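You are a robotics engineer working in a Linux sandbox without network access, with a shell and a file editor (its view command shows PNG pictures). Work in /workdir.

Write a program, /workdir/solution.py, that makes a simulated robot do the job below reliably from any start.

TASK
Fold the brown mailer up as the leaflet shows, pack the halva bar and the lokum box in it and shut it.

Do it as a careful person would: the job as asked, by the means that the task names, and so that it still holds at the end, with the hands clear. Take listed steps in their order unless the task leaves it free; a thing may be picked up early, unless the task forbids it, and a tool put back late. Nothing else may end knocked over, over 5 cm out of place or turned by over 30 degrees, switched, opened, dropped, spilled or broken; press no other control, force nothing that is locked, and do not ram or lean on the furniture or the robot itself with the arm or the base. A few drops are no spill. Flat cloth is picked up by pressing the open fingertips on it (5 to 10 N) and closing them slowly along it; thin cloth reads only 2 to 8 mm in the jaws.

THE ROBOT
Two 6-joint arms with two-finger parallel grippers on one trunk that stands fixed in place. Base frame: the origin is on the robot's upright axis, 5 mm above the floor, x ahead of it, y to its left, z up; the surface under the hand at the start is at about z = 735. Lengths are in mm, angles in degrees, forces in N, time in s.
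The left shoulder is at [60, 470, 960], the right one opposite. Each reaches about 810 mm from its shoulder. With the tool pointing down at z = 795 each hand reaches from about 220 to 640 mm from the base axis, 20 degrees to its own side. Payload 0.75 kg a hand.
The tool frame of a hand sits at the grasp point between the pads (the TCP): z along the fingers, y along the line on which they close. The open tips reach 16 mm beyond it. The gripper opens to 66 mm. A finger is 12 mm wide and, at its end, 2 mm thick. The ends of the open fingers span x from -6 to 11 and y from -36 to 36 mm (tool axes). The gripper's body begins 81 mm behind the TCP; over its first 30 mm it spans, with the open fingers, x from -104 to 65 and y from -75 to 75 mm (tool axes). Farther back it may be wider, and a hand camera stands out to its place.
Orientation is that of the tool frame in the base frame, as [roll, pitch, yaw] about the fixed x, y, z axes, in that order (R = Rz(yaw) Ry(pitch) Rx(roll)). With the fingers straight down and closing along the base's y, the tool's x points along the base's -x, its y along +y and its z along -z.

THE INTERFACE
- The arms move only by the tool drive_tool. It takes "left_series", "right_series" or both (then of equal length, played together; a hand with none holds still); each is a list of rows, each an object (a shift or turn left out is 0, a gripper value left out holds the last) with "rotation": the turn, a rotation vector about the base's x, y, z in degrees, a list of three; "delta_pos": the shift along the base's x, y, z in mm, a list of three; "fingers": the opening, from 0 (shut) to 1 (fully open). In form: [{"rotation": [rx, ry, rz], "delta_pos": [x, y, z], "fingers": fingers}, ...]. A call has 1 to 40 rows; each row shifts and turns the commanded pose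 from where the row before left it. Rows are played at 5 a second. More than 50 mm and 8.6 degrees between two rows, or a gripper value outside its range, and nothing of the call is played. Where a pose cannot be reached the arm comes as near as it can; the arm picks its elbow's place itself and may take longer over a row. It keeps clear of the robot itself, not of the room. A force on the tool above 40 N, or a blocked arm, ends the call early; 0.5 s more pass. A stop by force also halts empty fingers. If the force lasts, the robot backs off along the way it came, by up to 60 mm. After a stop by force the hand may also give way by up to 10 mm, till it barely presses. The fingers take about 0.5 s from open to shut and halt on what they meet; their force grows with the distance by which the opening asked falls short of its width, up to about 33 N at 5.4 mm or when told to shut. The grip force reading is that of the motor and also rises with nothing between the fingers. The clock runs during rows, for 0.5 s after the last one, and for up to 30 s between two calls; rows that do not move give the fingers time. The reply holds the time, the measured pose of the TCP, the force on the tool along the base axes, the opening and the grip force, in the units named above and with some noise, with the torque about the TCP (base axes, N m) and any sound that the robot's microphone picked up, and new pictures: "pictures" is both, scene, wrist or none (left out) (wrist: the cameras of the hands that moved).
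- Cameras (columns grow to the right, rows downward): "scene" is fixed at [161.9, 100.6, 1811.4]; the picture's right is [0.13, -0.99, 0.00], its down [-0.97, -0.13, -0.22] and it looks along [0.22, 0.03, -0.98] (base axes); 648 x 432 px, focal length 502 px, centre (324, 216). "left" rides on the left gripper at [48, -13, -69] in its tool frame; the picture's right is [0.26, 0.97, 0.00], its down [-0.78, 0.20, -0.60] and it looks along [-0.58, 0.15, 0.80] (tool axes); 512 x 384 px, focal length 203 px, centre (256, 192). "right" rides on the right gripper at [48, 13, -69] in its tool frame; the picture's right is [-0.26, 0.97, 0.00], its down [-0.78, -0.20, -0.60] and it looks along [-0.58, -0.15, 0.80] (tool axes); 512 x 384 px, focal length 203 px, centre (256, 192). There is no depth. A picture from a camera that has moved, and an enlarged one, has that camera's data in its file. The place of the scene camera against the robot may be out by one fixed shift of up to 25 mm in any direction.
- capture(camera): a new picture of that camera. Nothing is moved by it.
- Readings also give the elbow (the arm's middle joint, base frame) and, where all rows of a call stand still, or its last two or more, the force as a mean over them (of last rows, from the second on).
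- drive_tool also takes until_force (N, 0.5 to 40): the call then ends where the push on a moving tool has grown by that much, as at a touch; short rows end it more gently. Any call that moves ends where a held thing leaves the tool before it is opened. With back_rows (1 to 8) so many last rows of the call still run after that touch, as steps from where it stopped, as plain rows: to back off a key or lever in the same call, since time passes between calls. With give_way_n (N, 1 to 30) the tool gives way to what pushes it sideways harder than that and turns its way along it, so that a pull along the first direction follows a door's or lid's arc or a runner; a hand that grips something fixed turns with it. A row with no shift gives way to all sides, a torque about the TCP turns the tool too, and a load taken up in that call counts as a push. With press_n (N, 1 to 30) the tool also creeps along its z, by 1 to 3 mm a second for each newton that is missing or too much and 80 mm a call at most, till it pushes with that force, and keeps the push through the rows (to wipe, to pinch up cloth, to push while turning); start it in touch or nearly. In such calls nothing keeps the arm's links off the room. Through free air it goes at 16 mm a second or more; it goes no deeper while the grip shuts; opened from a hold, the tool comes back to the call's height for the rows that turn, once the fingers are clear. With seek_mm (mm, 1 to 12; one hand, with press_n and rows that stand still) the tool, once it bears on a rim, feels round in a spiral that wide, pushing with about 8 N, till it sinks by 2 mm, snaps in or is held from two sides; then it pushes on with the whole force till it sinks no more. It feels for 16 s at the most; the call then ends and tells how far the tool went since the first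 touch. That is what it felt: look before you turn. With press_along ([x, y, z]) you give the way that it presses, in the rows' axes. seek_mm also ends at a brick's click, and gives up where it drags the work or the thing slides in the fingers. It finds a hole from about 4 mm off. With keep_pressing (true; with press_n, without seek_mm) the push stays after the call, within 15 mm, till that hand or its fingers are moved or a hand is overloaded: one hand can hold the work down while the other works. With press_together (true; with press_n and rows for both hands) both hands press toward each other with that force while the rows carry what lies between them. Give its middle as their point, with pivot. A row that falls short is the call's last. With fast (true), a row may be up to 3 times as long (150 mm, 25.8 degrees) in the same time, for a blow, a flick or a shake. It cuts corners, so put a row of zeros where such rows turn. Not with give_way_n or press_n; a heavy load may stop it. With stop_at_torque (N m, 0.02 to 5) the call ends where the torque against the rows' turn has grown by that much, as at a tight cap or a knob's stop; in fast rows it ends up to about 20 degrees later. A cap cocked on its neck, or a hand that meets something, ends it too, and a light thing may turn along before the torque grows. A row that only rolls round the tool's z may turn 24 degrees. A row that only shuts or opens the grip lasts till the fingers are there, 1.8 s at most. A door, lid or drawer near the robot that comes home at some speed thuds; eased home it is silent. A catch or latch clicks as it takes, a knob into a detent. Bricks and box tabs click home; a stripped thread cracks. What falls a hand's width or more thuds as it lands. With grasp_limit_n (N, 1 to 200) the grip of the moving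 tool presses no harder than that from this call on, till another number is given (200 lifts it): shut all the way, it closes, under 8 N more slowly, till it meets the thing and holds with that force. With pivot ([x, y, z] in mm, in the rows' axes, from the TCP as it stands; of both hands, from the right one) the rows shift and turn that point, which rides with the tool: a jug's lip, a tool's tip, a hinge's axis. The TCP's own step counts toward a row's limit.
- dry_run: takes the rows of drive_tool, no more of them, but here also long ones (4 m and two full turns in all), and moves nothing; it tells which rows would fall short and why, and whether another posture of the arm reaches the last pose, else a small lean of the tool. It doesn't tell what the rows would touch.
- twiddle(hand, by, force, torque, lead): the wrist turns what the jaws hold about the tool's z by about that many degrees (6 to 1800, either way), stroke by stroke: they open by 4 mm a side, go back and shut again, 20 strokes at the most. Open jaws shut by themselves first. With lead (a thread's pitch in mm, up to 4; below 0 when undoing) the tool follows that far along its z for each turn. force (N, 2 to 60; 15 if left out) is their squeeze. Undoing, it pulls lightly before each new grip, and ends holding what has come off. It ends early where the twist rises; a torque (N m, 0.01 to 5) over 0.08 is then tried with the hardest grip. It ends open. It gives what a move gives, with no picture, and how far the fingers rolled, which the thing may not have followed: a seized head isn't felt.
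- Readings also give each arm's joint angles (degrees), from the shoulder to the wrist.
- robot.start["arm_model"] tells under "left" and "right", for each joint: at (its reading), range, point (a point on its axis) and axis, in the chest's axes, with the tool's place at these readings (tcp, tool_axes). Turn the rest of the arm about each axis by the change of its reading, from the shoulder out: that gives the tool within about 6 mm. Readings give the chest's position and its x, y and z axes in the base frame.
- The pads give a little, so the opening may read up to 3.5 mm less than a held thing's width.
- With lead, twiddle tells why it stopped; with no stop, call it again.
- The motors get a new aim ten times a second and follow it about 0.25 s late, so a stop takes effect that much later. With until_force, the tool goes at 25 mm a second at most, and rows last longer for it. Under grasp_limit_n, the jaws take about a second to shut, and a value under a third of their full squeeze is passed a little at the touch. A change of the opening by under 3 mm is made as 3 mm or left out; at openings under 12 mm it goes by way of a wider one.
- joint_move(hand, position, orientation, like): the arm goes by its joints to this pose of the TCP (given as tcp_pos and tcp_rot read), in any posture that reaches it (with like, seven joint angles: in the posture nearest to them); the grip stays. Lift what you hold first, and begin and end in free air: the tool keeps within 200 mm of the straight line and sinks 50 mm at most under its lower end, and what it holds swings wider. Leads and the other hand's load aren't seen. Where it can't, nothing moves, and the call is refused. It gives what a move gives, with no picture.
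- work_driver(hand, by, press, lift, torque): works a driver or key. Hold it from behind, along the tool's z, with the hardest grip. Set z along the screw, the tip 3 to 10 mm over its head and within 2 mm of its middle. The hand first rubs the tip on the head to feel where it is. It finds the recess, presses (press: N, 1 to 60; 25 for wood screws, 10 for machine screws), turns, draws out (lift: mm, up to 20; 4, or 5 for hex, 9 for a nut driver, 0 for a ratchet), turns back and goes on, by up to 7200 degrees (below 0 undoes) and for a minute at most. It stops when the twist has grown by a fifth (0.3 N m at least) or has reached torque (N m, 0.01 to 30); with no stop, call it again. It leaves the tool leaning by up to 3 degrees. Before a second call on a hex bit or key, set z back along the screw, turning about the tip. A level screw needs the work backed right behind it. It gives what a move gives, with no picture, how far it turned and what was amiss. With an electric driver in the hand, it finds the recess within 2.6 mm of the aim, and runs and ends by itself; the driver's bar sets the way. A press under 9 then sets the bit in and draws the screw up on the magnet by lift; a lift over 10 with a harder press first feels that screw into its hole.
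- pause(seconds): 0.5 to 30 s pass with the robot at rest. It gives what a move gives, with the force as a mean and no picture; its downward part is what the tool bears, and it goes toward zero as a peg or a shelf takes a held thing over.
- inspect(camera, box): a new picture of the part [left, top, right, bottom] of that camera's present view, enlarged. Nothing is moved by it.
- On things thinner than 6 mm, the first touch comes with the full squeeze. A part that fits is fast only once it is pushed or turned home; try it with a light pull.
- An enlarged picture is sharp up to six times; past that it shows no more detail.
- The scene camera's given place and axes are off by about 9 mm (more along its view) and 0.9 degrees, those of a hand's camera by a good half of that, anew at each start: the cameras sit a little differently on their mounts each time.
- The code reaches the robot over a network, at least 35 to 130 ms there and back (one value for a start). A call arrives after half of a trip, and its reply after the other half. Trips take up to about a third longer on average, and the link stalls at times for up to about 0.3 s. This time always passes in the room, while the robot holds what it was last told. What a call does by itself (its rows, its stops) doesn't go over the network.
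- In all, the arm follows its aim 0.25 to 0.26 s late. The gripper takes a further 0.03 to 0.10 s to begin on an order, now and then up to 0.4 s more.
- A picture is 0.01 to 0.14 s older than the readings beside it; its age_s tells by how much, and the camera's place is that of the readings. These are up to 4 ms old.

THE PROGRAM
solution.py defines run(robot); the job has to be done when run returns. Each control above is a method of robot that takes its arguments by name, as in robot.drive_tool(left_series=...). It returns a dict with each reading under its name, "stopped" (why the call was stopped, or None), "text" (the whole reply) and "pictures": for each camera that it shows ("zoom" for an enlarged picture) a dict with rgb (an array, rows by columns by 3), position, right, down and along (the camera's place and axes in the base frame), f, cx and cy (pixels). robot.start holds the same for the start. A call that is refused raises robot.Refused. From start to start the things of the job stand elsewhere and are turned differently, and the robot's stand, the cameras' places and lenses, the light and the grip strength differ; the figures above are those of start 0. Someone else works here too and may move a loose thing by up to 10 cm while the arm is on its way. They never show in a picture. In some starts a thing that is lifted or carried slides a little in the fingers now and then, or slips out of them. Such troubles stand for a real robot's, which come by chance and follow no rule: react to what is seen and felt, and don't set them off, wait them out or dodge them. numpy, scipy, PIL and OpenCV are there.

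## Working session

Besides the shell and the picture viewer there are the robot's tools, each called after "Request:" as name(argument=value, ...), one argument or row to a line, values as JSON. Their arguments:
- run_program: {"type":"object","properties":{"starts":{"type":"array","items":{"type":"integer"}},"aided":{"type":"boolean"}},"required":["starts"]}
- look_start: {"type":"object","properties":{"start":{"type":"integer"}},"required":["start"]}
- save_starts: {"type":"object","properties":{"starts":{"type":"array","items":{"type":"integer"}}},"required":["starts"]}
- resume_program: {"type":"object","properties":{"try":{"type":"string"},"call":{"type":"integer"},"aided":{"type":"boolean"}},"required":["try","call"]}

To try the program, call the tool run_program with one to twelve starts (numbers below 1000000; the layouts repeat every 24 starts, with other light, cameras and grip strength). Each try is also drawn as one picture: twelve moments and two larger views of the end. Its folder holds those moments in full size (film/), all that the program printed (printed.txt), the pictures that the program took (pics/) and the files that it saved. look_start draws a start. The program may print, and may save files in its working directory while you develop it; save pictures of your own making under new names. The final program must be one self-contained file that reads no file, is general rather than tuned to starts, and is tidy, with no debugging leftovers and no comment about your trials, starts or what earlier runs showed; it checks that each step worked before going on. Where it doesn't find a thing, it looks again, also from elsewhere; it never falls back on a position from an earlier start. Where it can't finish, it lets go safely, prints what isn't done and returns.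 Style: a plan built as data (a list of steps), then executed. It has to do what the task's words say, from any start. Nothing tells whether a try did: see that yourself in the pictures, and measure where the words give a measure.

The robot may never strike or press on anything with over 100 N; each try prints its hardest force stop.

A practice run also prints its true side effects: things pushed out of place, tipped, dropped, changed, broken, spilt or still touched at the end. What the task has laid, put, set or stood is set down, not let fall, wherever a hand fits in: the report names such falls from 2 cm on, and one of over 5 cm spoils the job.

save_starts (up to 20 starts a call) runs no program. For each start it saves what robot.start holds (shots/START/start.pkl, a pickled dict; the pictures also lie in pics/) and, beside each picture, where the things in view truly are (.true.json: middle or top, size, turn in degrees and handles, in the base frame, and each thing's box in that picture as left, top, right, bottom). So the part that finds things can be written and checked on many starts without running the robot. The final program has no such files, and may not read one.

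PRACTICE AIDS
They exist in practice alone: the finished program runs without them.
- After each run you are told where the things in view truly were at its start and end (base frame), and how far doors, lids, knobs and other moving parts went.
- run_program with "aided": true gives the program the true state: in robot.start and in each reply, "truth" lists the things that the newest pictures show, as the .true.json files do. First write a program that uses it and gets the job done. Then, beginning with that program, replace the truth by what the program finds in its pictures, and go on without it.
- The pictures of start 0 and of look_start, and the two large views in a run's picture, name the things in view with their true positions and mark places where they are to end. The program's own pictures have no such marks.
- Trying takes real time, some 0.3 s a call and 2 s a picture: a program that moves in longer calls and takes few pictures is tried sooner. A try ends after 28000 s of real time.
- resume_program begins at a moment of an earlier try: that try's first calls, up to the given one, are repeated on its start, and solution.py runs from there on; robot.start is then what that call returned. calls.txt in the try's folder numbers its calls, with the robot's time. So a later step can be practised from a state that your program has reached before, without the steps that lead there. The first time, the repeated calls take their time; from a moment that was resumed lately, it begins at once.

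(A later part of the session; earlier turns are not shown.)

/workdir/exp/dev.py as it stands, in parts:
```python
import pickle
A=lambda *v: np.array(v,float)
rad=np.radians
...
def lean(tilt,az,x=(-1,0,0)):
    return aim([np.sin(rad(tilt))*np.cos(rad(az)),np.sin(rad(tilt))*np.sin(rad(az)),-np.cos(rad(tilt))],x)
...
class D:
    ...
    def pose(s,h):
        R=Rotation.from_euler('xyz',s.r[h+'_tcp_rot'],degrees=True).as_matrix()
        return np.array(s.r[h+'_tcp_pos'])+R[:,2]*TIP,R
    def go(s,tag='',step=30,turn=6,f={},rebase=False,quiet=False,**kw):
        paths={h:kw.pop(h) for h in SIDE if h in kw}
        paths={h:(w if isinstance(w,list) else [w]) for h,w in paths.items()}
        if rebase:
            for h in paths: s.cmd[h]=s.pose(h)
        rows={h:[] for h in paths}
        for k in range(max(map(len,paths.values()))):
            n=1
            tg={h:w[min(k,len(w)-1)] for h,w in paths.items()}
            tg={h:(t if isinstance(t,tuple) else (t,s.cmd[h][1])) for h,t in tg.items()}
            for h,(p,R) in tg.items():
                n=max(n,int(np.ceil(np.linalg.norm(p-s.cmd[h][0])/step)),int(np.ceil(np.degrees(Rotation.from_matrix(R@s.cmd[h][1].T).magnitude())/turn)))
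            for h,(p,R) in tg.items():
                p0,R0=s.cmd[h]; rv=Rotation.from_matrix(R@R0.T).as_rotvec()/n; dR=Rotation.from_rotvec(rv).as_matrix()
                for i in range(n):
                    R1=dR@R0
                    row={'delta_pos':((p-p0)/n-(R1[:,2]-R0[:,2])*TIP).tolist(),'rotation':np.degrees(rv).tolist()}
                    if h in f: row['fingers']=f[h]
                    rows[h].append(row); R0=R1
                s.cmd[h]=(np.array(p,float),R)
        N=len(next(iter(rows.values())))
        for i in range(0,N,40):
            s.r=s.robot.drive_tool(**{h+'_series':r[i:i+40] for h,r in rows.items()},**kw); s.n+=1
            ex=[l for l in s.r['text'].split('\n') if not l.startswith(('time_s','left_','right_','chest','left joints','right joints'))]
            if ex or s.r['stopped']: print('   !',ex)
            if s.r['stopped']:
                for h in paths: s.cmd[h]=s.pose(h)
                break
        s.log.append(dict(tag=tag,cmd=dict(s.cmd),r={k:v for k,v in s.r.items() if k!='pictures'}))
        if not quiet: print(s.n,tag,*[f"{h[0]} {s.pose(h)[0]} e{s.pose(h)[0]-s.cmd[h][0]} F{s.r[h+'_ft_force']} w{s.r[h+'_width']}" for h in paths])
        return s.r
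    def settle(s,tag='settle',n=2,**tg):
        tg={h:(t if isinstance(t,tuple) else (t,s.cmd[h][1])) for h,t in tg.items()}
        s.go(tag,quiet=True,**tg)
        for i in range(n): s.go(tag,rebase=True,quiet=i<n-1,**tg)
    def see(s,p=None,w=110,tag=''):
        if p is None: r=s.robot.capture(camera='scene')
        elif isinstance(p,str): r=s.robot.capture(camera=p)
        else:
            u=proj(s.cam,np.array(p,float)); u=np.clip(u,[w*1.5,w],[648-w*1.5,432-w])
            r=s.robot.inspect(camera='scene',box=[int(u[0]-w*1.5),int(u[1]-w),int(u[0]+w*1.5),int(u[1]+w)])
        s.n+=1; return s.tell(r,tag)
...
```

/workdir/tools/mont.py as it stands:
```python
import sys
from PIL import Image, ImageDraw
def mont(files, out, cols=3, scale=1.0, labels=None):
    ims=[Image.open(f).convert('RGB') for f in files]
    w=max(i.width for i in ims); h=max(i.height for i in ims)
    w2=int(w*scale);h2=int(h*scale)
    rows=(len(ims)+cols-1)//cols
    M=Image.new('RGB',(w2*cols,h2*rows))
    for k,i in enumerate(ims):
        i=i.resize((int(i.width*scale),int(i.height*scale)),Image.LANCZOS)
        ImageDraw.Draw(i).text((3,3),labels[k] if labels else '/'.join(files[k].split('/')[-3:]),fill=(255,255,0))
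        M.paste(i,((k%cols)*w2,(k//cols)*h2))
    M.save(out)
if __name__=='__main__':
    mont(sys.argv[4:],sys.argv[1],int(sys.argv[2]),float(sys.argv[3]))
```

Request:
run_program(
  starts=[16],
  aided=true,
)

```text
start 16: the program ran to its end; ended at 50 s after 34 calls; force stops 11, the hardest at 62 N; side effects: sweet box is still touched; picture: runs/005_start16/film.png
truly, at the start (base frame, mm): brown mailer middle [293.0, -2.0, 738.0], turned -90.0 degrees; halva bar middle [266.0, 358.0, 745.0], turned -101.0 degrees; brown mailer inside top [297.0, -2.0, 739.0], turned -90.0 degrees; lokum box middle [466.0, -291.0, 746.0], turned -17.0 degrees; brown mailer right back ear middle [382.0, -123.0, 738.0], turned to 0.0 degrees (shut 90.0, open 0.0); brown mailer right outer wall middle [293.0, -131.0, 738.0], turned to -0.0 degrees (shut 90.0, open 0.0); brown mailer right wall top middle [294.0, -165.0, 738.0], turned to 0.0 degrees (shut 90.0, open 0.0); brown mailer right inner wall middle [294.0, -199.0, 738.0], turned to 0.0 degrees (shut 90.0, open 0.0); brown mailer back wall middle [382.0, -2.0, 738.0], turned to -0.0 degrees (shut 90.0, open 0.0); brown mailer right front ear middle [205.0, -124.0, 738.0], turned to -0.0 degrees (shut 90.0, open 0.0); brown mailer right lid wing middle [472.0, -111.0, 738.0], turned to 0.0 degrees (shut 90.0, open 0.0); brown mailer lid middle [470.0, -2.0, 738.0], turned to -0.0 degrees (shut 90.0, open 0.0); brown mailer front wall middle [204.0, -3.0, 738.0], turned to 0.0 degrees (shut 90.0, open 0.0); brown mailer left back ear middle [380.0, 119.0, 738.0], turned to 0.0 degrees (shut 90.0, open 0.0); brown mailer left outer wall middle [292.0, 127.0, 738.0], turned to -0.0 degrees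 (shut 90.0, open 0.0); brown mailer left wall top middle [292.0, 160.0, 738.0], turned to 0.0 degrees (shut 90.0, open 0.0)
truly, at the end (base frame, mm): brown mailer middle [303.0, 14.0, 738.0], turned -90.0 degrees; halva bar middle [266.0, 358.0, 745.0], turned -101.0 degrees; brown mailer inside top [307.0, 14.0, 739.0], turned -90.0 degrees; lokum box middle [466.0, -291.0, 746.0], turned -17.0 degrees; brown mailer right outer wall middle [303.0, -115.0, 738.0], turned to 0.0 degrees (shut 90.0, open 0.0); brown mailer right back ear middle [391.0, -107.0, 738.0], turned to 0.0 degrees (shut 90.0, open 0.0); brown mailer right wall top middle [303.0, -149.0, 738.0], turned to -0.0 degrees (shut 90.0, open 0.0); brown mailer left inner wall middle [303.0, 210.0, 738.0], turned to -0.0 degrees (shut 90.0, open 0.0); brown mailer back wall middle [392.0, 14.0, 738.0], turned to -0.0 degrees (shut 90.0, open 0.0); brown mailer right front ear middle [214.0, -107.0, 738.0], turned to 0.0 degrees (shut 90.0, open 0.0); brown mailer left wall top middle [303.0, 177.0, 738.0], turned to -0.0 degrees (shut 90.0, open 0.0); brown mailer front wall middle [214.0, 14.0, 738.0], turned to 0.0 degrees (shut 90.0, open 0.0); brown mailer right inner wall middle [302.0, -182.0, 738.0], turned to -0.0 degrees (shut 90.0, open 0.0); brown mailer left outer wall middle [303.0, 143.0, 738.0], turned to 0.0 degrees (shut 90.0, open 0.0); brown mailer left back ear middle [391.0, 135.0, 738.0], turned to 0.0 degrees (shut 90.0, open 0.0); brown mailer left front ear middle [215.0, 135.0, 738.0], turned to 0.0 degrees (shut 90.0, open 0.0)
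truly, parts that move: brown mailer right back ear turns from 90 (shut) to 0 (open) degrees: 0 at the start, 0 to 0 on the way, 0 at the end; brown mailer right outer wall turns from 90 (shut) to 0 (open) degrees: -0 at the start, -0 to -0 on the way, 0 at the end; brown mailer right wall top turns from 90 (shut) to 0 (open) degrees: 0 at the start, 0 to 0 on the way, -0 at the end; brown mailer right inner wall turns from 90 (shut) to 0 (open) degrees: 0 at the start, 0 to 0 on the way, -0 at the end; brown mailer back wall turns from 90 (shut) to 0 (open) degrees: -0 at the start, -0 to -0 on the way, -0 at the end; brown mailer right front ear turns from 90 (shut) to 0 (open) degrees: -0 at the start, -0 to -0 on the way, 0 at the end; brown mailer right lid wing turns from 90 (shut) to 0 (open) degrees: 0 at the start, 0 to 0 on the way, 0 at the end; brown mailer lid turns from 90 (shut) to 0 (open) degrees: -0 at the start, -0 to -0 on the way, -0 at the end
; the commanded pose is now the measured one']
12 l in l [288.6 249.3 754.9] e[0. 0. 0.] F[-2.5, 0.3, 1.6] w65.5
   ! ['stops so far: 8, the hardest at 62 N', 'stopped in row 7 (left hand): the force on the tool passed its limit at 47 N (the readings are from after the stop); the commanded pose is now the measured one']
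13 l in l [291.1 248.4 754.8] e[0. 0. 0.] F[-1.8, -0.2, 1.3] w65.5
   ! ['stops so far: 9, the hardest at 62 N', 'stopped in row 8 (left hand): the force on the tool passed its limit at 47 N (the readings are from after the stop); the commanded pose is now the measured one']
14 l in l [294.5 245.1 755.4] e[0. 0. 0.] F[-0.3, 0.3, 1.4] w66.0
   ! ['stops so far: 10, the hardest at 62 N', 'stopped in row 9 (left hand): the force on the tool passed its limit at 49 N (the readings are from after the stop); the commanded pose is now the measured one']
15 l in l [299.3 241.  755.3] e[0. 0. 0.] F[0.3, -0.3, 3.3] w66.0
   ! ['stops so far: 11, the hardest at 62 N', 'stopped in row 9 (left hand): the force on the tool passed its limit at 47 N (the readings are from after the stop); the commanded pose is now the measured one']
16 l in l [302.7 234.2 755.3] e[0. 0. 0.] F[-1.2, -1.5, 3.2] w66.0
   ! ['stops so far: 11, the hardest at 62 N']
17 l in l [306.9 226.4 754.4] e[13.9 16.4  2.6] F[-2.7, 20.8, 23.1] w65.8
18    SEE  ([303.0, 14.0, 738.0], -90.0, 0) 
19    SEE  ([303.0, 14.0, 738.0], -90.0, 0) 
   ! ['stops so far: 11, the hardest at 62 N']
20 arc l [293.9 215.5 755.6] e[ 0.9  5.8 -7.2] F[0.5, 3.5, -5.6] w66.0
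21    SEE  ([303.0, 14.0, 738.0], -90.0, 0) 
   ! ['stops so far: 11, the hardest at 62 N']
22 arc l [292.  211.2 765. ] e[-1.   2.4 -5.6] F[0.9, -0.4, -5.7] w66.0
23    SEE  ([303.0, 14.0, 738.0], -90.0, 0) 
   ! ['stops so far: 11, the hardest at 62 N']
24 arc l [294.  209.7 778. ] e[ 1.   3.1 -4.3] F[3.7, 0.0, -7.0] w66.0
25    SEE  ([303.0, 14.0, 738.0], -90.0, 0) 
   ! ['stops so far: 11, the hardest at 62 N']
26 arc l [291.9 206.8 788. ] e[-1.1  3.7 -5.8] F[-2.0, 2.0, -6.8] w66.0
27    SEE  ([303.0, 14.0, 738.0], -90.0, 0) 
   ! ['stops so far: 11, the hardest at 62 N']
28 arc l [290.  199.  804.3] e[-3.   4.3 -7.4] F[-1.3, 1.4, -5.4] w66.0
29    SEE  ([303.0, 14.0, 738.0], -90.0, 0) 
30    SEE  ([303.0, 14.0, 738.0], -90.0, 0) 
   ! ['stops so far: 11, the hardest at 62 N']
31 out l [293.8 223.5 825.9] e[ 0.8 -2.4 -3.8] F[4.8, -3.9, -5.9] w66.0
32    SEE  ([303.0, 14.0, 738.0], -90.0, 0) 
33    SEE  ([303.0, 14.0, 738.0], -90.0, 0)
```

```bash
cd /workdir; cat > tools/last.sh <<'E'
#!/bin/bash
# last.sh [cols] [scale] : print + montage of the last run's pictures
R=$(ls -d /workdir/runs/* | tail -1); echo $R; cat $R/printed.txt
python3 /workdir/tools/mont.py /workdir/view/a.png ${1:-4} ${2:-0.6} $(ls $R/pics/*.png | grep -v /000_ | tail -${3:-24})
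E
chmod +x tools/last.sh; tools/last.sh
```

```text
/workdir/runs/005_start16
3 settle l [290.7 247.5 758.5] e[-2.3  2.5 -2.5] F[-1.4, 0.5, -3.5] w66.0 r [291.8 -51.8 758.7] e[-1.2 -1.8 -2.3] F[-3.7, -4.3, 2.6] w66.0
   ! ['stops so far: 1, the hardest at 40 N', 'stopped in row 8 (right hand): the force on the tool passed its limit at 40 N (the readings are from after the stop); the commanded pose is now the measured one']
4 r down r [300.2 -36.8 756.1] e[0. 0. 0.] F[-1.3, -1.0, 3.0] w65.5
   ! ['stops so far: 2, the hardest at 50 N', 'stopped in row 3 (left hand): the force on the tool passed its limit at 50 N (the readings are from after the stop); the commanded pose is now the measured one']
5 l down l [288.4 248.6 753.9] e[0. 0. 0.] F[0.2, 0.3, 2.1] w65.5
   ! ['stops so far: 3, the hardest at 60 N', 'stopped in row 3 (left hand): the force on the tool passed its limit at 60 N (the readings are from after the stop); the commanded pose is now the measured one']
6 l down l [288.3 248.8 754.1] e[0. 0. 0.] F[0.1, 2.7, 1.8] w65.5
   ! ['stops so far: 4, the hardest at 60 N', 'stopped in row 4 (left hand): the force on the tool passed its limit at 56 N (the readings are from after the stop); the commanded pose is now the measured one']
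7 l down l [288.4 248.9 754.2] e[0. 0. 0.] F[0.1, 1.5, 0.9] w65.5
   ! ['stops so far: 5, the hardest at 60 N', 'stopped in row 4 (left hand): the force on the tool passed its limit at 58 N (the readings are from after the stop); the commanded pose is now the measured one']
8 l down l [288.2 249.2 754.4] e[0. 0. 0.] F[-0.3, 2.2, 2.3] w65.5
   ! ['stops so far: 6, the hardest at 62 N', 'stopped in row 4 (left hand): the force on the tool passed its limit at 62 N (the readings are from after the stop); the commanded pose is now the measured one']
9 l down l [287.9 249.4 754.8] e[0. 0. 0.] F[-0.8, 2.1, 3.7] w65.2
10    SEE  ([303.0, 14.0, 738.0], -90.0, 0) 
   ! ['stops so far: 6, the hardest at 62 N']
11 l l [288.3 249.4 754.6] e[-4.7  4.4  2.9] F[-12.5, 12.0, 19.6] w65.2
   ! ['stops so far: 7, the hardest at 62 N', 'stopped in row 4 (left hand): the force on the tool passed its limit at 41 N (the readings are from after the stop); the commanded pose is now the measured one']
12 l in l [288.6 249.3 754.9] e[0. 0. 0.] F[-2.5, 0.3, 1.6] w65.5
   ! ['stops so far: 8, the hardest at 62 N', 'stopped in row 7 (left hand): the force on the tool passed its limit at 47 N (the readings are from after the stop); the commanded pose is now the measured one']
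13 l in l [291.1 248.4 754.8] e[0. 0. 0.] F[-1.8, -0.2, 1.3] w65.5
   ! ['stops so far: 9, the hardest at 62 N', 'stopped in row 8 (left hand): the force on the tool passed its limit at 47 N (the readings are from after the stop); the commanded pose is now the measured one']
14 l in l [294.5 245.1 755.4] e[0. 0. 0.] F[-0.3, 0.3, 1.4] w66.0
   ! ['stops so far: 10, the hardest at 62 N', 'stopped in row 9 (left hand): the force on the tool passed its limit at 49 N (the readings are from after the stop); the commanded pose is now the measured one']
15 l in l [299.3 241.  755.3] e[0. 0. 0.] F[0.3, -0.3, 3.3] w66.0
   ! ['stops so far: 11, the hardest at 62 N', 'stopped in row 9 (left hand): the force on the tool passed its limit at 47 N (the readings are from after the stop); the commanded pose is now the measured one']
16 l in l [302.7 234.2 755.3] e[0. 0. 0.] F[-1.2, -1.5, 3.2] w66.0
   ! ['stops so far: 11, the hardest at 62 N']
17 l in l [306.9 226.4 754.4] e[13.9 16.4  2.6] F[-2.7, 20.8, 23.1] w65.8
18    SEE  ([303.0, 14.0, 738.0], -90.0, 0) 
19    SEE  ([303.0, 14.0, 738.0], -90.0, 0) 
   ! ['stops so far: 11, the hardest at 62 N']
20 arc l [293.9 215.5 755.6] e[ 0.9  5.8 -7.2] F[0.5, 3.5, -5.6] w66.0
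21    SEE  ([303.0, 14.0, 738.0], -90.0, 0) 
   ! ['stops so far: 11, the hardest at 62 N']
22 arc l [292.  211.2 765. ] e[-1.   2.4 -5.6] F[0.9, -0.4, -5.7] w66.0
23    SEE  ([303.0, 14.0, 738.0], -90.0, 0) 
   ! ['stops so far: 11, the hardest at 62 N']
24 arc l [294.  209.7 778. ] e[ 1.   3.1 -4.3] F[3.7, 0.0, -7.0] w66.0
25    SEE  ([303.0, 14.0, 738.0], -90.0, 0) 
   ! ['stops so far: 11, the hardest at 62 N']
26 arc l [291.9 206.8 788. ] e[-1.1  3.7 -5.8] F[-2.0, 2.0, -6.8] w66.0
27    SEE  ([303.0, 14.0, 738.0], -90.0, 0) 
   ! ['stops so far: 11, the hardest at 62 N']
28 arc l [290.  199.  804.3] e[-3.   4.3 -7.4] F[-1.3, 1.4, -5.4] w66.0
29    SEE  ([303.0, 14.0, 738.0], -90.0, 0) 
30    SEE  ([303.0, 14.0, 738.0], -90.0, 0) 
   ! ['stops so far: 11, the hardest at 62 N']
31 out l [293.8 223.5 825.9] e[ 0.8 -2.4 -3.8] F[4.8, -3.9, -5.9] w66.0
32    SEE  ([303.0, 14.0, 738.0], -90.0, 0) 
33    SEE  ([303.0, 14.0, 738.0], -90.0, 0) 
```

View /workdir/view/a.png

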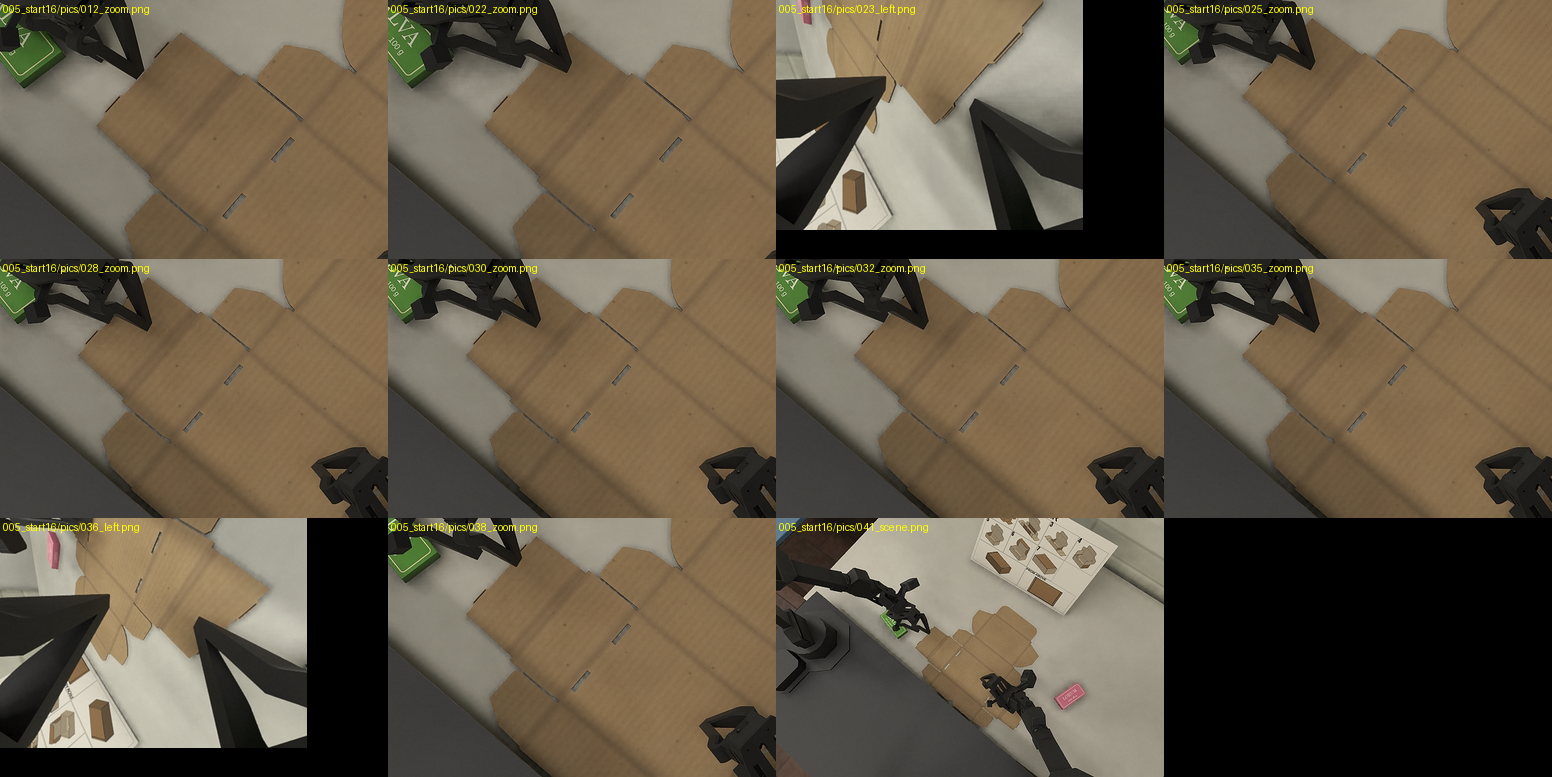

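```bash
cd /workdir; python3 - <<'E'
s=open('exp/dev.py').read()
s=s.replace("import pickle\n","""import pickle,builtins
_LOG=open('out.txt','w')
def print(*a): builtins.print(*a,file=_LOG,flush=True)
""")
s=s.replace("'left joints',","'stops so far','left joints',")
s=s.replace("""                for h in paths: s.cmd[h]=s.pose(h)
                break""","""                for h in paths: s.cmd[h]=s.pose(h)
                if 'passed its limit' in s.r['text']: raise RuntimeError('force stop '+tag)
                break""")
open('exp/dev.py','w').write(s)
E
sed -i 's/printed.txt/out.txt/' tools/last.sh
cat > exp/e2.py <<'E'
def run(robot):
    d=D(robot); Z=736.
    RL=lean(40,-90); RR=lean(35,90)
    d.go(left=(A(293,245,Z+45),RL),right=(A(293,-50,Z+45),RR),f={'left':0,'right':0})
    d.settle(left=(A(293,245,Z+25),RL),right=(A(293,-50,Z+25),RR),n=1)
    d.go('r down',right=A(293,-50,Z-12),step=2,until_force=5)
    d.go('r press',right=[d.cmd['right']]*5,press_n=10,press_along=[0,0,-1],keep_pressing=True)
    d.go('l down',left=A(293,245,Z-12),step=2,until_force=5)
    d.see([293,200,740],50)
    z0=d.pose('left')[0][2]
    for y in (235,230,226,222,218,215): d.go('l in',left=A(293,y,z0-1),step=3)
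    d.see([293,200,740],50); d.see('left')
    arc=lambda a,r: A(293,96+r*np.cos(rad(a)),z0+r*np.sin(rad(a)))
    for a in (4,8,14,20,30):
        d.go('arc',left=arc(a,119),step=3); d.see([293,150,740],60)
    d.see('left')
    d.go('out',left=arc(30,150),step=3); d.see([293,150,740],60)
    print(robot.pause(seconds=10)['text']); d.see()
E
cat src/kin.py exp/dev.py exp/e2.py > solution.py
```

```text
(no output)
```

Request:
run_program(
  starts=[16],
  aided=true,
)

```text
start 16: the program ran to its end; ended at 41 s after 30 calls; force stops 0; side effects: sweet box is still touched; picture: runs/006_start16/film.png
truly, at the start (base frame, mm): brown mailer middle [293.0, -2.0, 738.0], turned -90.0 degrees; halva bar middle [266.0, 358.0, 745.0], turned -101.0 degrees; brown mailer inside top [297.0, -2.0, 739.0], turned -90.0 degrees; lokum box middle [466.0, -291.0, 746.0], turned -17.0 degrees; brown mailer right back ear middle [382.0, -123.0, 738.0], turned to 0.0 degrees (shut 90.0, open 0.0); brown mailer right outer wall middle [293.0, -131.0, 738.0], turned to -0.0 degrees (shut 90.0, open 0.0); brown mailer right wall top middle [294.0, -165.0, 738.0], turned to 0.0 degrees (shut 90.0, open 0.0); brown mailer right inner wall middle [294.0, -199.0, 738.0], turned to 0.0 degrees (shut 90.0, open 0.0); brown mailer back wall middle [382.0, -2.0, 738.0], turned to -0.0 degrees (shut 90.0, open 0.0); brown mailer right front ear middle [205.0, -124.0, 738.0], turned to -0.0 degrees (shut 90.0, open 0.0); brown mailer right lid wing middle [472.0, -111.0, 738.0], turned to 0.0 degrees (shut 90.0, open 0.0); brown mailer lid middle [470.0, -2.0, 738.0], turned to -0.0 degrees (shut 90.0, open 0.0); brown mailer front wall middle [204.0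, -3.0, 738.0], turned to 0.0 degrees (shut 90.0, open 0.0); brown mailer left back ear middle [380.0, 119.0, 738.0], turned to 0.0 degrees (shut 90.0, open 0.0); brown mailer left outer wall middle [292.0, 127.0, 738.0], turned to -0.0 degrees (shut 90.0, open 0.0); brown mailer left wall top middle [292.0, 160.0, 738.0], turned to 0.0 degrees (shut 90.0, open 0.0)
truly, at the end (base frame, mm): brown mailer middle [296.0, 2.0, 738.0], turned -90.0 degrees; halva bar middle [266.0, 358.0, 745.0], turned -101.0 degrees; brown mailer inside top [300.0, 2.0, 739.0], turned -90.0 degrees; lokum box middle [466.0, -291.0, 746.0], turned -17.0 degrees; brown mailer right outer wall middle [296.0, -127.0, 738.0], turned to 0.0 degrees (shut 90.0, open 0.0); brown mailer right wall top middle [296.0, -161.0, 738.0], turned to -0.0 degrees (shut 90.0, open 0.0); brown mailer right back ear middle [384.0, -119.0, 738.0], turned to 0.0 degrees (shut 90.0, open 0.0); brown mailer back wall middle [385.0, 2.0, 738.0], turned to 0.0 degrees (shut 90.0, open 0.0); brown mailer right front ear middle [208.0, -120.0, 738.0], turned to 0.0 degrees (shut 90.0, open 0.0); brown mailer front wall middle [206.0, 2.0, 738.0], turned to 0.0 degrees (shut 90.0, open 0.0); brown mailer left inner wall middle [295.0, 198.0, 738.0], turned to 0.0 degrees (shut 90.0, open 0.0); brown mailer left wall top middle [295.0, 165.0, 738.0], turned to -0.0 degrees (shut 90.0, open 0.0); brown mailer right inner wall middle [296.0, -194.0, 738.0], turned to -0.0 degrees (shut 90.0, open 0.0); brown mailer left outer wall middle [295.0, 131.0, 738.0], turned to -0.0 degrees (shut 90.0, open 0.0); brown mailer left back ear middle [383.0, 123.0, 738.0], turned to 0.0 degrees (shut 90.0, open 0.0); brown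 mailer right lid wing middle [474.0, -108.0, 738.0], turned to 0.0 degrees (shut 90.0, open 0.0)
truly, parts that move: brown mailer right back ear turns from 90 (shut) to 0 (open) degrees: 0 at the start, 0 to 0 on the way, 0 at the end; brown mailer right outer wall turns from 90 (shut) to 0 (open) degrees: -0 at the start, -0 to -0 on the way, 0 at the end; brown mailer right wall top turns from 90 (shut) to 0 (open) degrees: 0 at the start, 0 to 0 on the way, -0 at the end; brown mailer right inner wall turns from 90 (shut) to 0 (open) degrees: 0 at the start, 0 to 0 on the way, -0 at the end; brown mailer back wall turns from 90 (shut) to 0 (open) degrees: -0 at the start, -0 to -0 on the way, 0 at the end; brown mailer right front ear turns from 90 (shut) to 0 (open) degrees: -0 at the start, -0 to -0 on the way, 0 at the end; brown mailer right lid wing turns from 90 (shut) to 0 (open) degrees: 0 at the start, 0 to 0 on the way, 0 at the end; brown mailer lid turns from 90 (shut) to 0 (open) degrees: -0 at the start, -0 to -0 on the way, -0 at the end
```

```bash
cd /workdir; tools/last.sh
```

```text
/workdir/runs/006_start16
1  l [292.  243.3 787.9] e[-1.  -1.7  6.9] F[1.3, -0.8, 3.0] w0.0 r [291.4 -48.7 788.7] e[-1.6  1.3  7.7] F[0.2, 1.5, 2.7] w0.0
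3 settle l [290.7 246.2 761.8] e[-2.3  1.2  0.8] F[-6.2, 1.6, 2.7] w0.0 r [290.6 -52.3 758.3] e[-2.4 -2.3 -2.7] F[-2.0, -1.6, 3.8] w0.0
   ! ["stopped in row 14 (right hand): the force on the tool changed by as much as was asked; the commanded pose now lies on the row's line, as far along as the tool got"]
4 r down r [289.5 -53.6 735. ] e[0. 0. 0.] F[1.2, 0.5, -0.9] w0.0
5 r press r [291.5 -50.1 734.5] e[ 1.9  3.5 -0.5] F[-4.4, -6.8, 15.5] w0.0
   ! ["stopped in row 4 (left hand): the force on the tool changed by as much as was asked; the commanded pose now lies on the row's line, as far along as the tool got"]
6 l down l [289.5 246.9 757.4] e[0. 0. 0.] F[-0.9, -0.3, -3.3] w0.0
7    SEE  ([295.0, 1.0, 738.0], -90.0, 0) 
8 l in l [293.5 237.4 759. ] e[0.5 2.4 2.6] F[-4.3, 3.4, 4.0] w0.0
9 l in l [293.1 232.2 758.8] e[0.1 2.2 2.4] F[-4.4, 4.3, 3.9] w0.0
10 l in l [293.  227.7 758. ] e[-0.   1.7  1.6] F[-2.8, 2.9, 3.2] w0.0
11 l in l [293.2 222.8 758.5] e[0.2 0.8 2.1] F[-3.9, 3.9, 3.9] w0.0
12 l in l [292.3 219.7 758.5] e[-0.7  1.7  2.1] F[-4.7, 3.4, 3.9] w0.0
13 l in l [292.7 216.4 758.5] e[-0.3  1.4  2.1] F[-4.1, 4.1, 3.1] w0.0
14    SEE  ([295.0, 1.0, 738.0], -90.0, 0) 
15    SEE  ([295.0, 1.0, 738.0], -90.0, 0) 
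16 arc l [292.1 216.2 763.4] e[-0.9  1.5 -2.4] F[0.8, 1.9, -5.6] w0.0
17    SEE  ([295.0, 1.0, 738.0], -90.0, 0) 
18 arc l [292.6 215.9 771.2] e[-0.4  2.1 -2.8] F[-1.1, 1.8, -5.9] w0.0
19    SEE  ([295.0, 2.0, 738.0], -90.0, 0) 
20 arc l [292.4 214.4 782.3] e[-0.6  2.9 -3.9] F[-1.3, 1.3, -5.2] w0.0
21    SEE  ([295.0, 2.0, 738.0], -90.0, 0) 
22 arc l [291.7 211.9 794.2] e[-1.3  4.1 -3.9] F[-1.6, 1.6, -4.3] w0.0
23    SEE  ([295.0, 2.0, 738.0], -90.0, 0) 
24 arc l [292.  202.2 811.8] e[-1.   3.1 -5.1] F[-1.9, 1.8, -6.2] w0.0
25    SEE  ([295.0, 2.0, 738.0], -90.0, 0) 
26    SEE  ([295.0, 2.0, 738.0], -90.0, 0) 
27 out l [294.4 221.8 831.3] e[ 1.4 -4.1 -1.1] F[5.9, -3.6, -4.2] w0.0
28    SEE  ([295.0, 2.0, 738.0], -90.0, 0) 
time_s: 40.5
left_tcp_pos: [294.3, 232.1, 843.8]
left_tcp_rot: [-140.3, -0.2, 179.1]
left_ft_force: [5.7, -4.5, -4.2]
left_mean force: [5.37, -3.69, -5.16]
left_ft_torque: [0.02, -0.13, -0.03]
left_width: 0.0
left_finger_force: 25.9
left_joint angles: [24.9, 7.6, 0.0, 139.6, 71.1, 38.2, -36.3]
left_elbow: [150.1, 427.9, 1249.3]
right_tcp_pos: [291.7, -59.2, 747.5]
right_tcp_rot: [144.2, 0.3, -180.0]
right_ft_force: [-5.3, -6.2, 12.4]
right_mean force: [-4.43, -6.79, 12.13]
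right_still pressing with: 10
right_ft_torque: [0.09, -0.05, 0.06]
right_width: 0.0
right_finger_force: 24.3
right_joint angles: [51.9, 35.7, 0.0, 114.2, 88.8, 21.0, -31.5]
right_elbow: [198.1, -293.8, 1169.1]
chest position: [-0.2, -0.1, 959.8]
chest axes: [[1.0, 0.0, 0.0002], [0.0, 1.0, 0.0], [-0.0002, 0.0, 1.0]]
29    SEE  ([296.0, 2.0, 738.0], -90.0, 0) 
```

View /workdir/view/a.png

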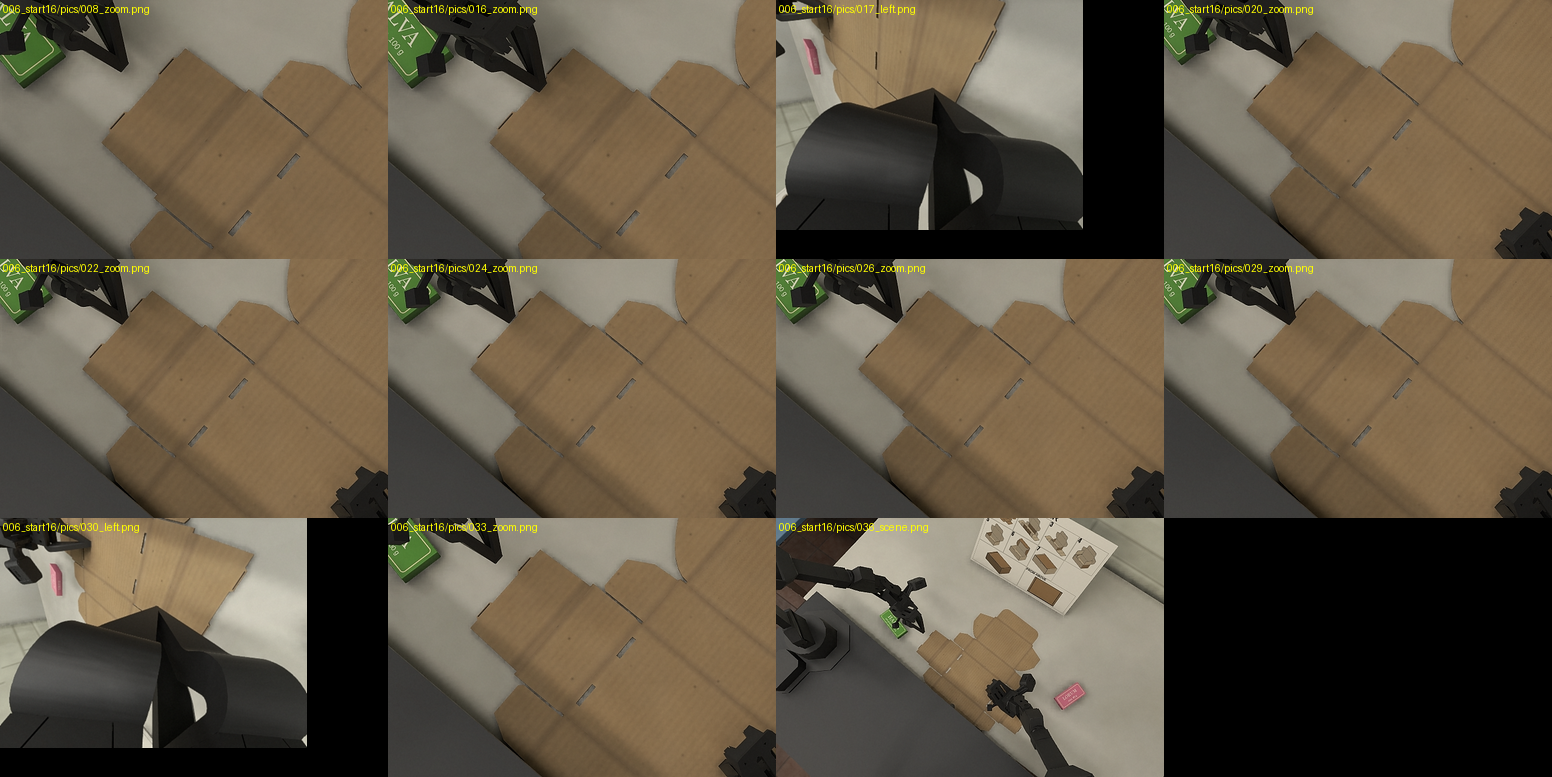

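```bash
cd /workdir; cat >> exp/dev.py <<'E'
    def press(s,h,n=3,rows=8,keep=False,along=(0,0,-1),**kw):
        if keep: kw['keep_pressing']=True
        s.go('press',press_n=n,press_along=list(along),**{h:[s.cmd[h]]*rows},**kw)
        a=np.array(along,float); s.cmd[h]=(s.cmd[h][0]+a*((s.pose(h)[0]-s.cmd[h][0])@a+2.5+n/4),s.cmd[h][1])
        return s.pose(h)[0]
E
cat > exp/e2.py <<'E'
def run(robot):
    d=D(robot); Z=736.
    RL=lean(40,-90); RR=lean(35,90)
    d.go(left=(A(293,245,Z+45),RL),right=(A(293,-50,Z+45),RR),f={'left':0,'right':0})
    d.settle(left=(A(293,245,Z+12),RL),right=(A(293,-50,Z+12),RR),n=1)
    d.press('right',12,10,True)
    z0=d.press('left',2,10)[2]
    for y in (235,230,226,222,218,214): d.go('l in',left=A(293,y,z0-3),step=3)
    d.see([293,200,740],50); d.see('left')
    arc=lambda a,r: A(293,96+r*np.cos(rad(a)),z0+r*np.sin(rad(a)))
    for a in (4,8,14,20,30):
        d.go('arc',left=arc(a,118),step=3); d.see([293,150,740],60)
    d.see('left')
    d.go('out',left=arc(30,150),step=3); d.see([293,150,740],60)
    robot.pause(seconds=10); d.see()
E
cat src/kin.py exp/dev.py exp/e2.py > solution.py
```

```text
(no output)
```

Request:
run_program(
  starts=[16],
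  aided=true,
)

```text
start 16: the program ran to its end; ended at 39 s after 28 calls; force stops 0; side effects: sweet box is still touched; picture: runs/007_start16/film.png
truly, at the start (base frame, mm): brown mailer middle [293.0, -2.0, 738.0], turned -90.0 degrees; halva bar middle [266.0, 358.0, 745.0], turned -101.0 degrees; brown mailer inside top [297.0, -2.0, 739.0], turned -90.0 degrees; lokum box middle [466.0, -291.0, 746.0], turned -17.0 degrees; brown mailer right back ear middle [382.0, -123.0, 738.0], turned to 0.0 degrees (shut 90.0, open 0.0); brown mailer right outer wall middle [293.0, -131.0, 738.0], turned to -0.0 degrees (shut 90.0, open 0.0); brown mailer right wall top middle [294.0, -165.0, 738.0], turned to 0.0 degrees (shut 90.0, open 0.0); brown mailer right inner wall middle [294.0, -199.0, 738.0], turned to 0.0 degrees (shut 90.0, open 0.0); brown mailer back wall middle [382.0, -2.0, 738.0], turned to -0.0 degrees (shut 90.0, open 0.0); brown mailer right front ear middle [205.0, -124.0, 738.0], turned to -0.0 degrees (shut 90.0, open 0.0); brown mailer right lid wing middle [472.0, -111.0, 738.0], turned to 0.0 degrees (shut 90.0, open 0.0); brown mailer lid middle [470.0, -2.0, 738.0], turned to -0.0 degrees (shut 90.0, open 0.0); brown mailer front wall middle [204.0, -3.0, 738.0], turned to 0.0 degrees (shut 90.0, open 0.0); brown mailer left back ear middle [380.0, 119.0, 738.0], turned to 0.0 degrees (shut 90.0, open 0.0); brown mailer left outer wall middle [292.0, 127.0, 738.0], turned to -0.0 degrees (shut 90.0, open 0.0); brown mailer left wall top middle [292.0, 160.0, 738.0], turned to 0.0 degrees (shut 90.0, open 0.0)
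truly, at the end (base frame, mm): brown mailer middle [297.0, 4.0, 738.0], turned -90.0 degrees; halva bar middle [266.0, 358.0, 745.0], turned -101.0 degrees; brown mailer inside top [301.0, 4.0, 739.0], turned -90.0 degrees; lokum box middle [466.0, -291.0, 746.0], turned -17.0 degrees; brown mailer right outer wall middle [297.0, -125.0, 738.0], turned to 0.0 degrees (shut 90.0, open 0.0); brown mailer right back ear middle [386.0, -117.0, 738.0], turned to 0.0 degrees (shut 90.0, open 0.0); brown mailer right wall top middle [298.0, -159.0, 738.0], turned to -0.0 degrees (shut 90.0, open 0.0); brown mailer left inner wall middle [297.0, 200.0, 738.0], turned to 0.0 degrees (shut 90.0, open 0.0); brown mailer back wall middle [387.0, 4.0, 738.0], turned to 0.0 degrees (shut 90.0, open 0.0); brown mailer right front ear middle [209.0, -117.0, 738.0], turned to 0.0 degrees (shut 90.0, open 0.0); brown mailer front wall middle [208.0, 4.0, 738.0], turned to 0.0 degrees (shut 90.0, open 0.0); brown mailer left wall top middle [297.0, 167.0, 738.0], turned to 0.0 degrees (shut 90.0, open 0.0); brown mailer right inner wall middle [298.0, -192.0, 738.0], turned to -0.0 degrees (shut 90.0, open 0.0); brown mailer left outer wall middle [297.0, 133.0, 738.0], turned to 0.0 degrees (shut 90.0, open 0.0); brown mailer left back ear middle [385.0, 125.0, 738.0], turned to 0.0 degrees (shut 90.0, open 0.0); brown mailer left front ear middle [209.0, 125.0, 738.0], turned to 0.0 degrees (shut 90.0, open 0.0)
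truly, parts that move: brown mailer right back ear turns from 90 (shut) to 0 (open) degrees: 0 at the start, 0 to 0 on the way, 0 at the end; brown mailer right outer wall turns from 90 (shut) to 0 (open) degrees: -0 at the start, -0 to -0 on the way, 0 at the end; brown mailer right wall top turns from 90 (shut) to 0 (open) degrees: 0 at the start, 0 to 0 on the way, -0 at the end; brown mailer right inner wall turns from 90 (shut) to 0 (open) degrees: 0 at the start, 0 to 0 on the way, -0 at the end; brown mailer back wall turns from 90 (shut) to 0 (open) degrees: -0 at the start, -0 to -0 on the way, 0 at the end; brown mailer right front ear turns from 90 (shut) to 0 (open) degrees: -0 at the start, -0 to -0 on the way, 0 at the end; brown mailer right lid wing turns from 90 (shut) to 0 (open) degrees: 0 at the start, 0 to 0 on the way, 0 at the end; brown mailer lid turns from 90 (shut) to 0 (open) degrees: -0 at the start, -0 to -0 on the way, -0 at the end
```

```bash
cd /workdir; tools/last.sh
```

```text
/workdir/runs/007_start16
1  l [292.  243.5 787.6] e[-1.  -1.5  6.6] F[1.4, -0.6, 2.9] w0.0 r [291.5 -48.8 788.7] e[-1.5  1.2  7.7] F[0.2, 1.4, 2.7] w0.0
3 settle l [291.3 244.8 748.6] e[-1.7 -0.2  0.6] F[-5.5, 1.2, 3.8] w0.0 r [290.6 -51.6 745.9] e[-2.4 -1.6 -2.1] F[-4.5, -4.3, 3.9] w0.0
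4 press r [293.9 -45.7 734.6] e[  0.9   4.3 -13.4] F[-4.5, -6.1, 13.7] w0.0
5 press l [291.7 246.2 739.7] e[-1.3  1.2 -8.3] F[-3.8, 0.9, 5.9] w0.0
6 l in l [293.7 238.3 740.2] e[0.7 3.3 3.4] F[-4.4, 2.7, 4.4] w0.0
7 l in l [294.4 233.5 739.6] e[1.4 3.5 2.8] F[-3.3, 3.8, 1.9] w0.0
8 l in l [293.6 230.3 739.7] e[0.6 4.3 2.9] F[-4.0, 3.8, 3.7] w0.0
9 l in l [294.  226.2 740.1] e[1.  4.2 3.3] F[-3.1, 3.1, 3.5] w0.0
10 l in l [294.3 221.4 739.7] e[1.3 3.4 2.9] F[-3.6, 4.2, 3.8] w0.0
11 l in l [294.1 216.6 738.9] e[1.1 2.6 2.2] F[-4.3, 3.7, 4.2] w0.0
12    SEE  ([297.0, 4.0, 738.0], -90.0, 0) 
13    SEE  ([297.0, 4.0, 738.0], -90.0, 0) 
14 arc l [294.3 216.3 746.7] e[ 1.3  2.6 -1.2] F[1.4, 0.7, -7.1] w0.0
15    SEE  ([297.0, 4.0, 738.0], -90.0, 0) 
16 arc l [296.  215.4 755.2] e[ 3.   2.6 -0.9] F[2.2, 0.1, -7.2] w0.0
17    SEE  ([297.0, 4.0, 738.0], -90.0, 0) 
18 arc l [296.7 212.3 767.6] e[ 3.7  1.8 -0.6] F[4.9, -0.9, -7.1] w0.0
19    SEE  ([297.0, 4.0, 738.0], -90.0, 0) 
20 arc l [295.8 209.9 779.2] e[ 2.8  3.1 -0.9] F[2.7, -0.7, -5.8] w0.0
21    SEE  ([297.0, 4.0, 738.0], -90.0, 0) 
22 arc l [292.2 204.2 795.2] e[-0.8  6.  -3.6] F[-0.8, 2.6, -6.0] w0.0
23    SEE  ([297.0, 4.0, 738.0], -90.0, 0) 
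24    SEE  ([297.0, 4.0, 738.0], -90.0, 0) 
25 out l [295.5 223.7 815.3] e[ 2.5 -2.2  0.6] F[4.8, -3.9, -5.5] w0.0
26    SEE  ([297.0, 4.0, 738.0], -90.0, 0) 
27    SEE  ([297.0, 4.0, 738.0], -90.0, 0) 
```

View /workdir/view/a.png

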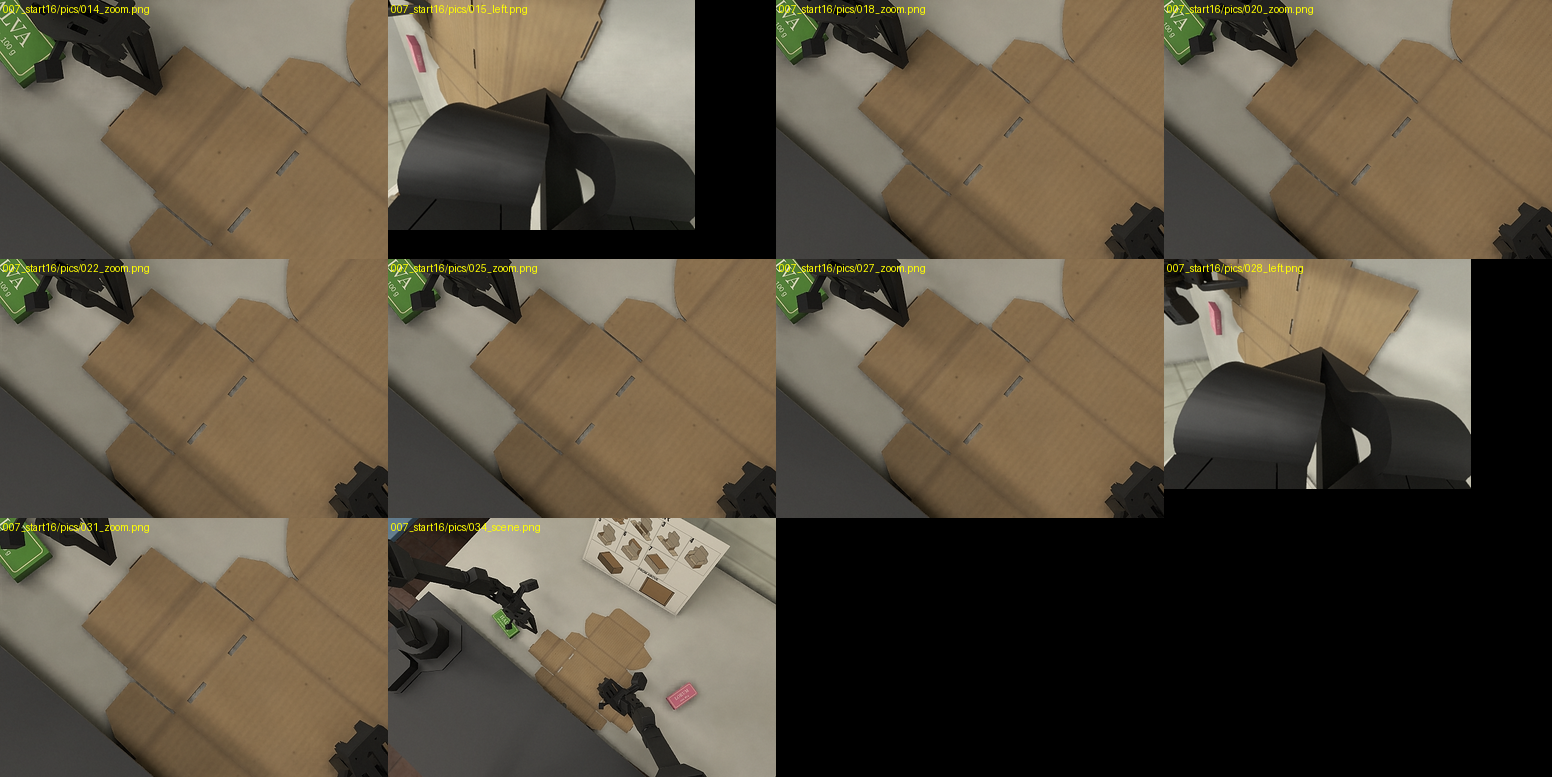

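```bash
cd /workdir; cat > exp/e2.py <<'E'
def run(robot):
    d=D(robot); Z=736.
    RL=lean(40,-90); RR=lean(35,90)
    d.go(left=(A(293,250,Z+45),RL),right=(A(293,-50,Z+45),RR),f={'left':0,'right':0})
    d.settle(left=(A(293,250,Z+12),RL),right=(A(293,-50,Z+12),RR),n=1)
    d.press('right',15,10,True)
    for z in range(8,-20,-2):
        d.go('dn',left=A(293,250,Z+z))
        if d.r['left_ft_force'][2]>12: break
    z0=d.cmd['left'][0][2]+2
    for y in (240,232,226,222,218,214):
        d.go('l in',left=A(293,y,z0),step=3)
        if d.r['left_ft_force'][1]>18: break
    d.see([293,200,740],50); d.see('left')
    arc=lambda a,r: A(293,100+r*np.cos(rad(a)),z0+4+r*np.sin(rad(a)))
    for a in (4,8,14,20,30):
        d.go('arc',left=arc(a,y-100),step=3); d.see([293,150,740],60)
    d.see('left')
    d.go('out',left=arc(30,150),step=3); d.see([293,150,740],60)
    robot.pause(seconds=10); d.see()
E
cat src/kin.py exp/dev.py exp/e2.py > solution.py
```

```text
(no output)
```

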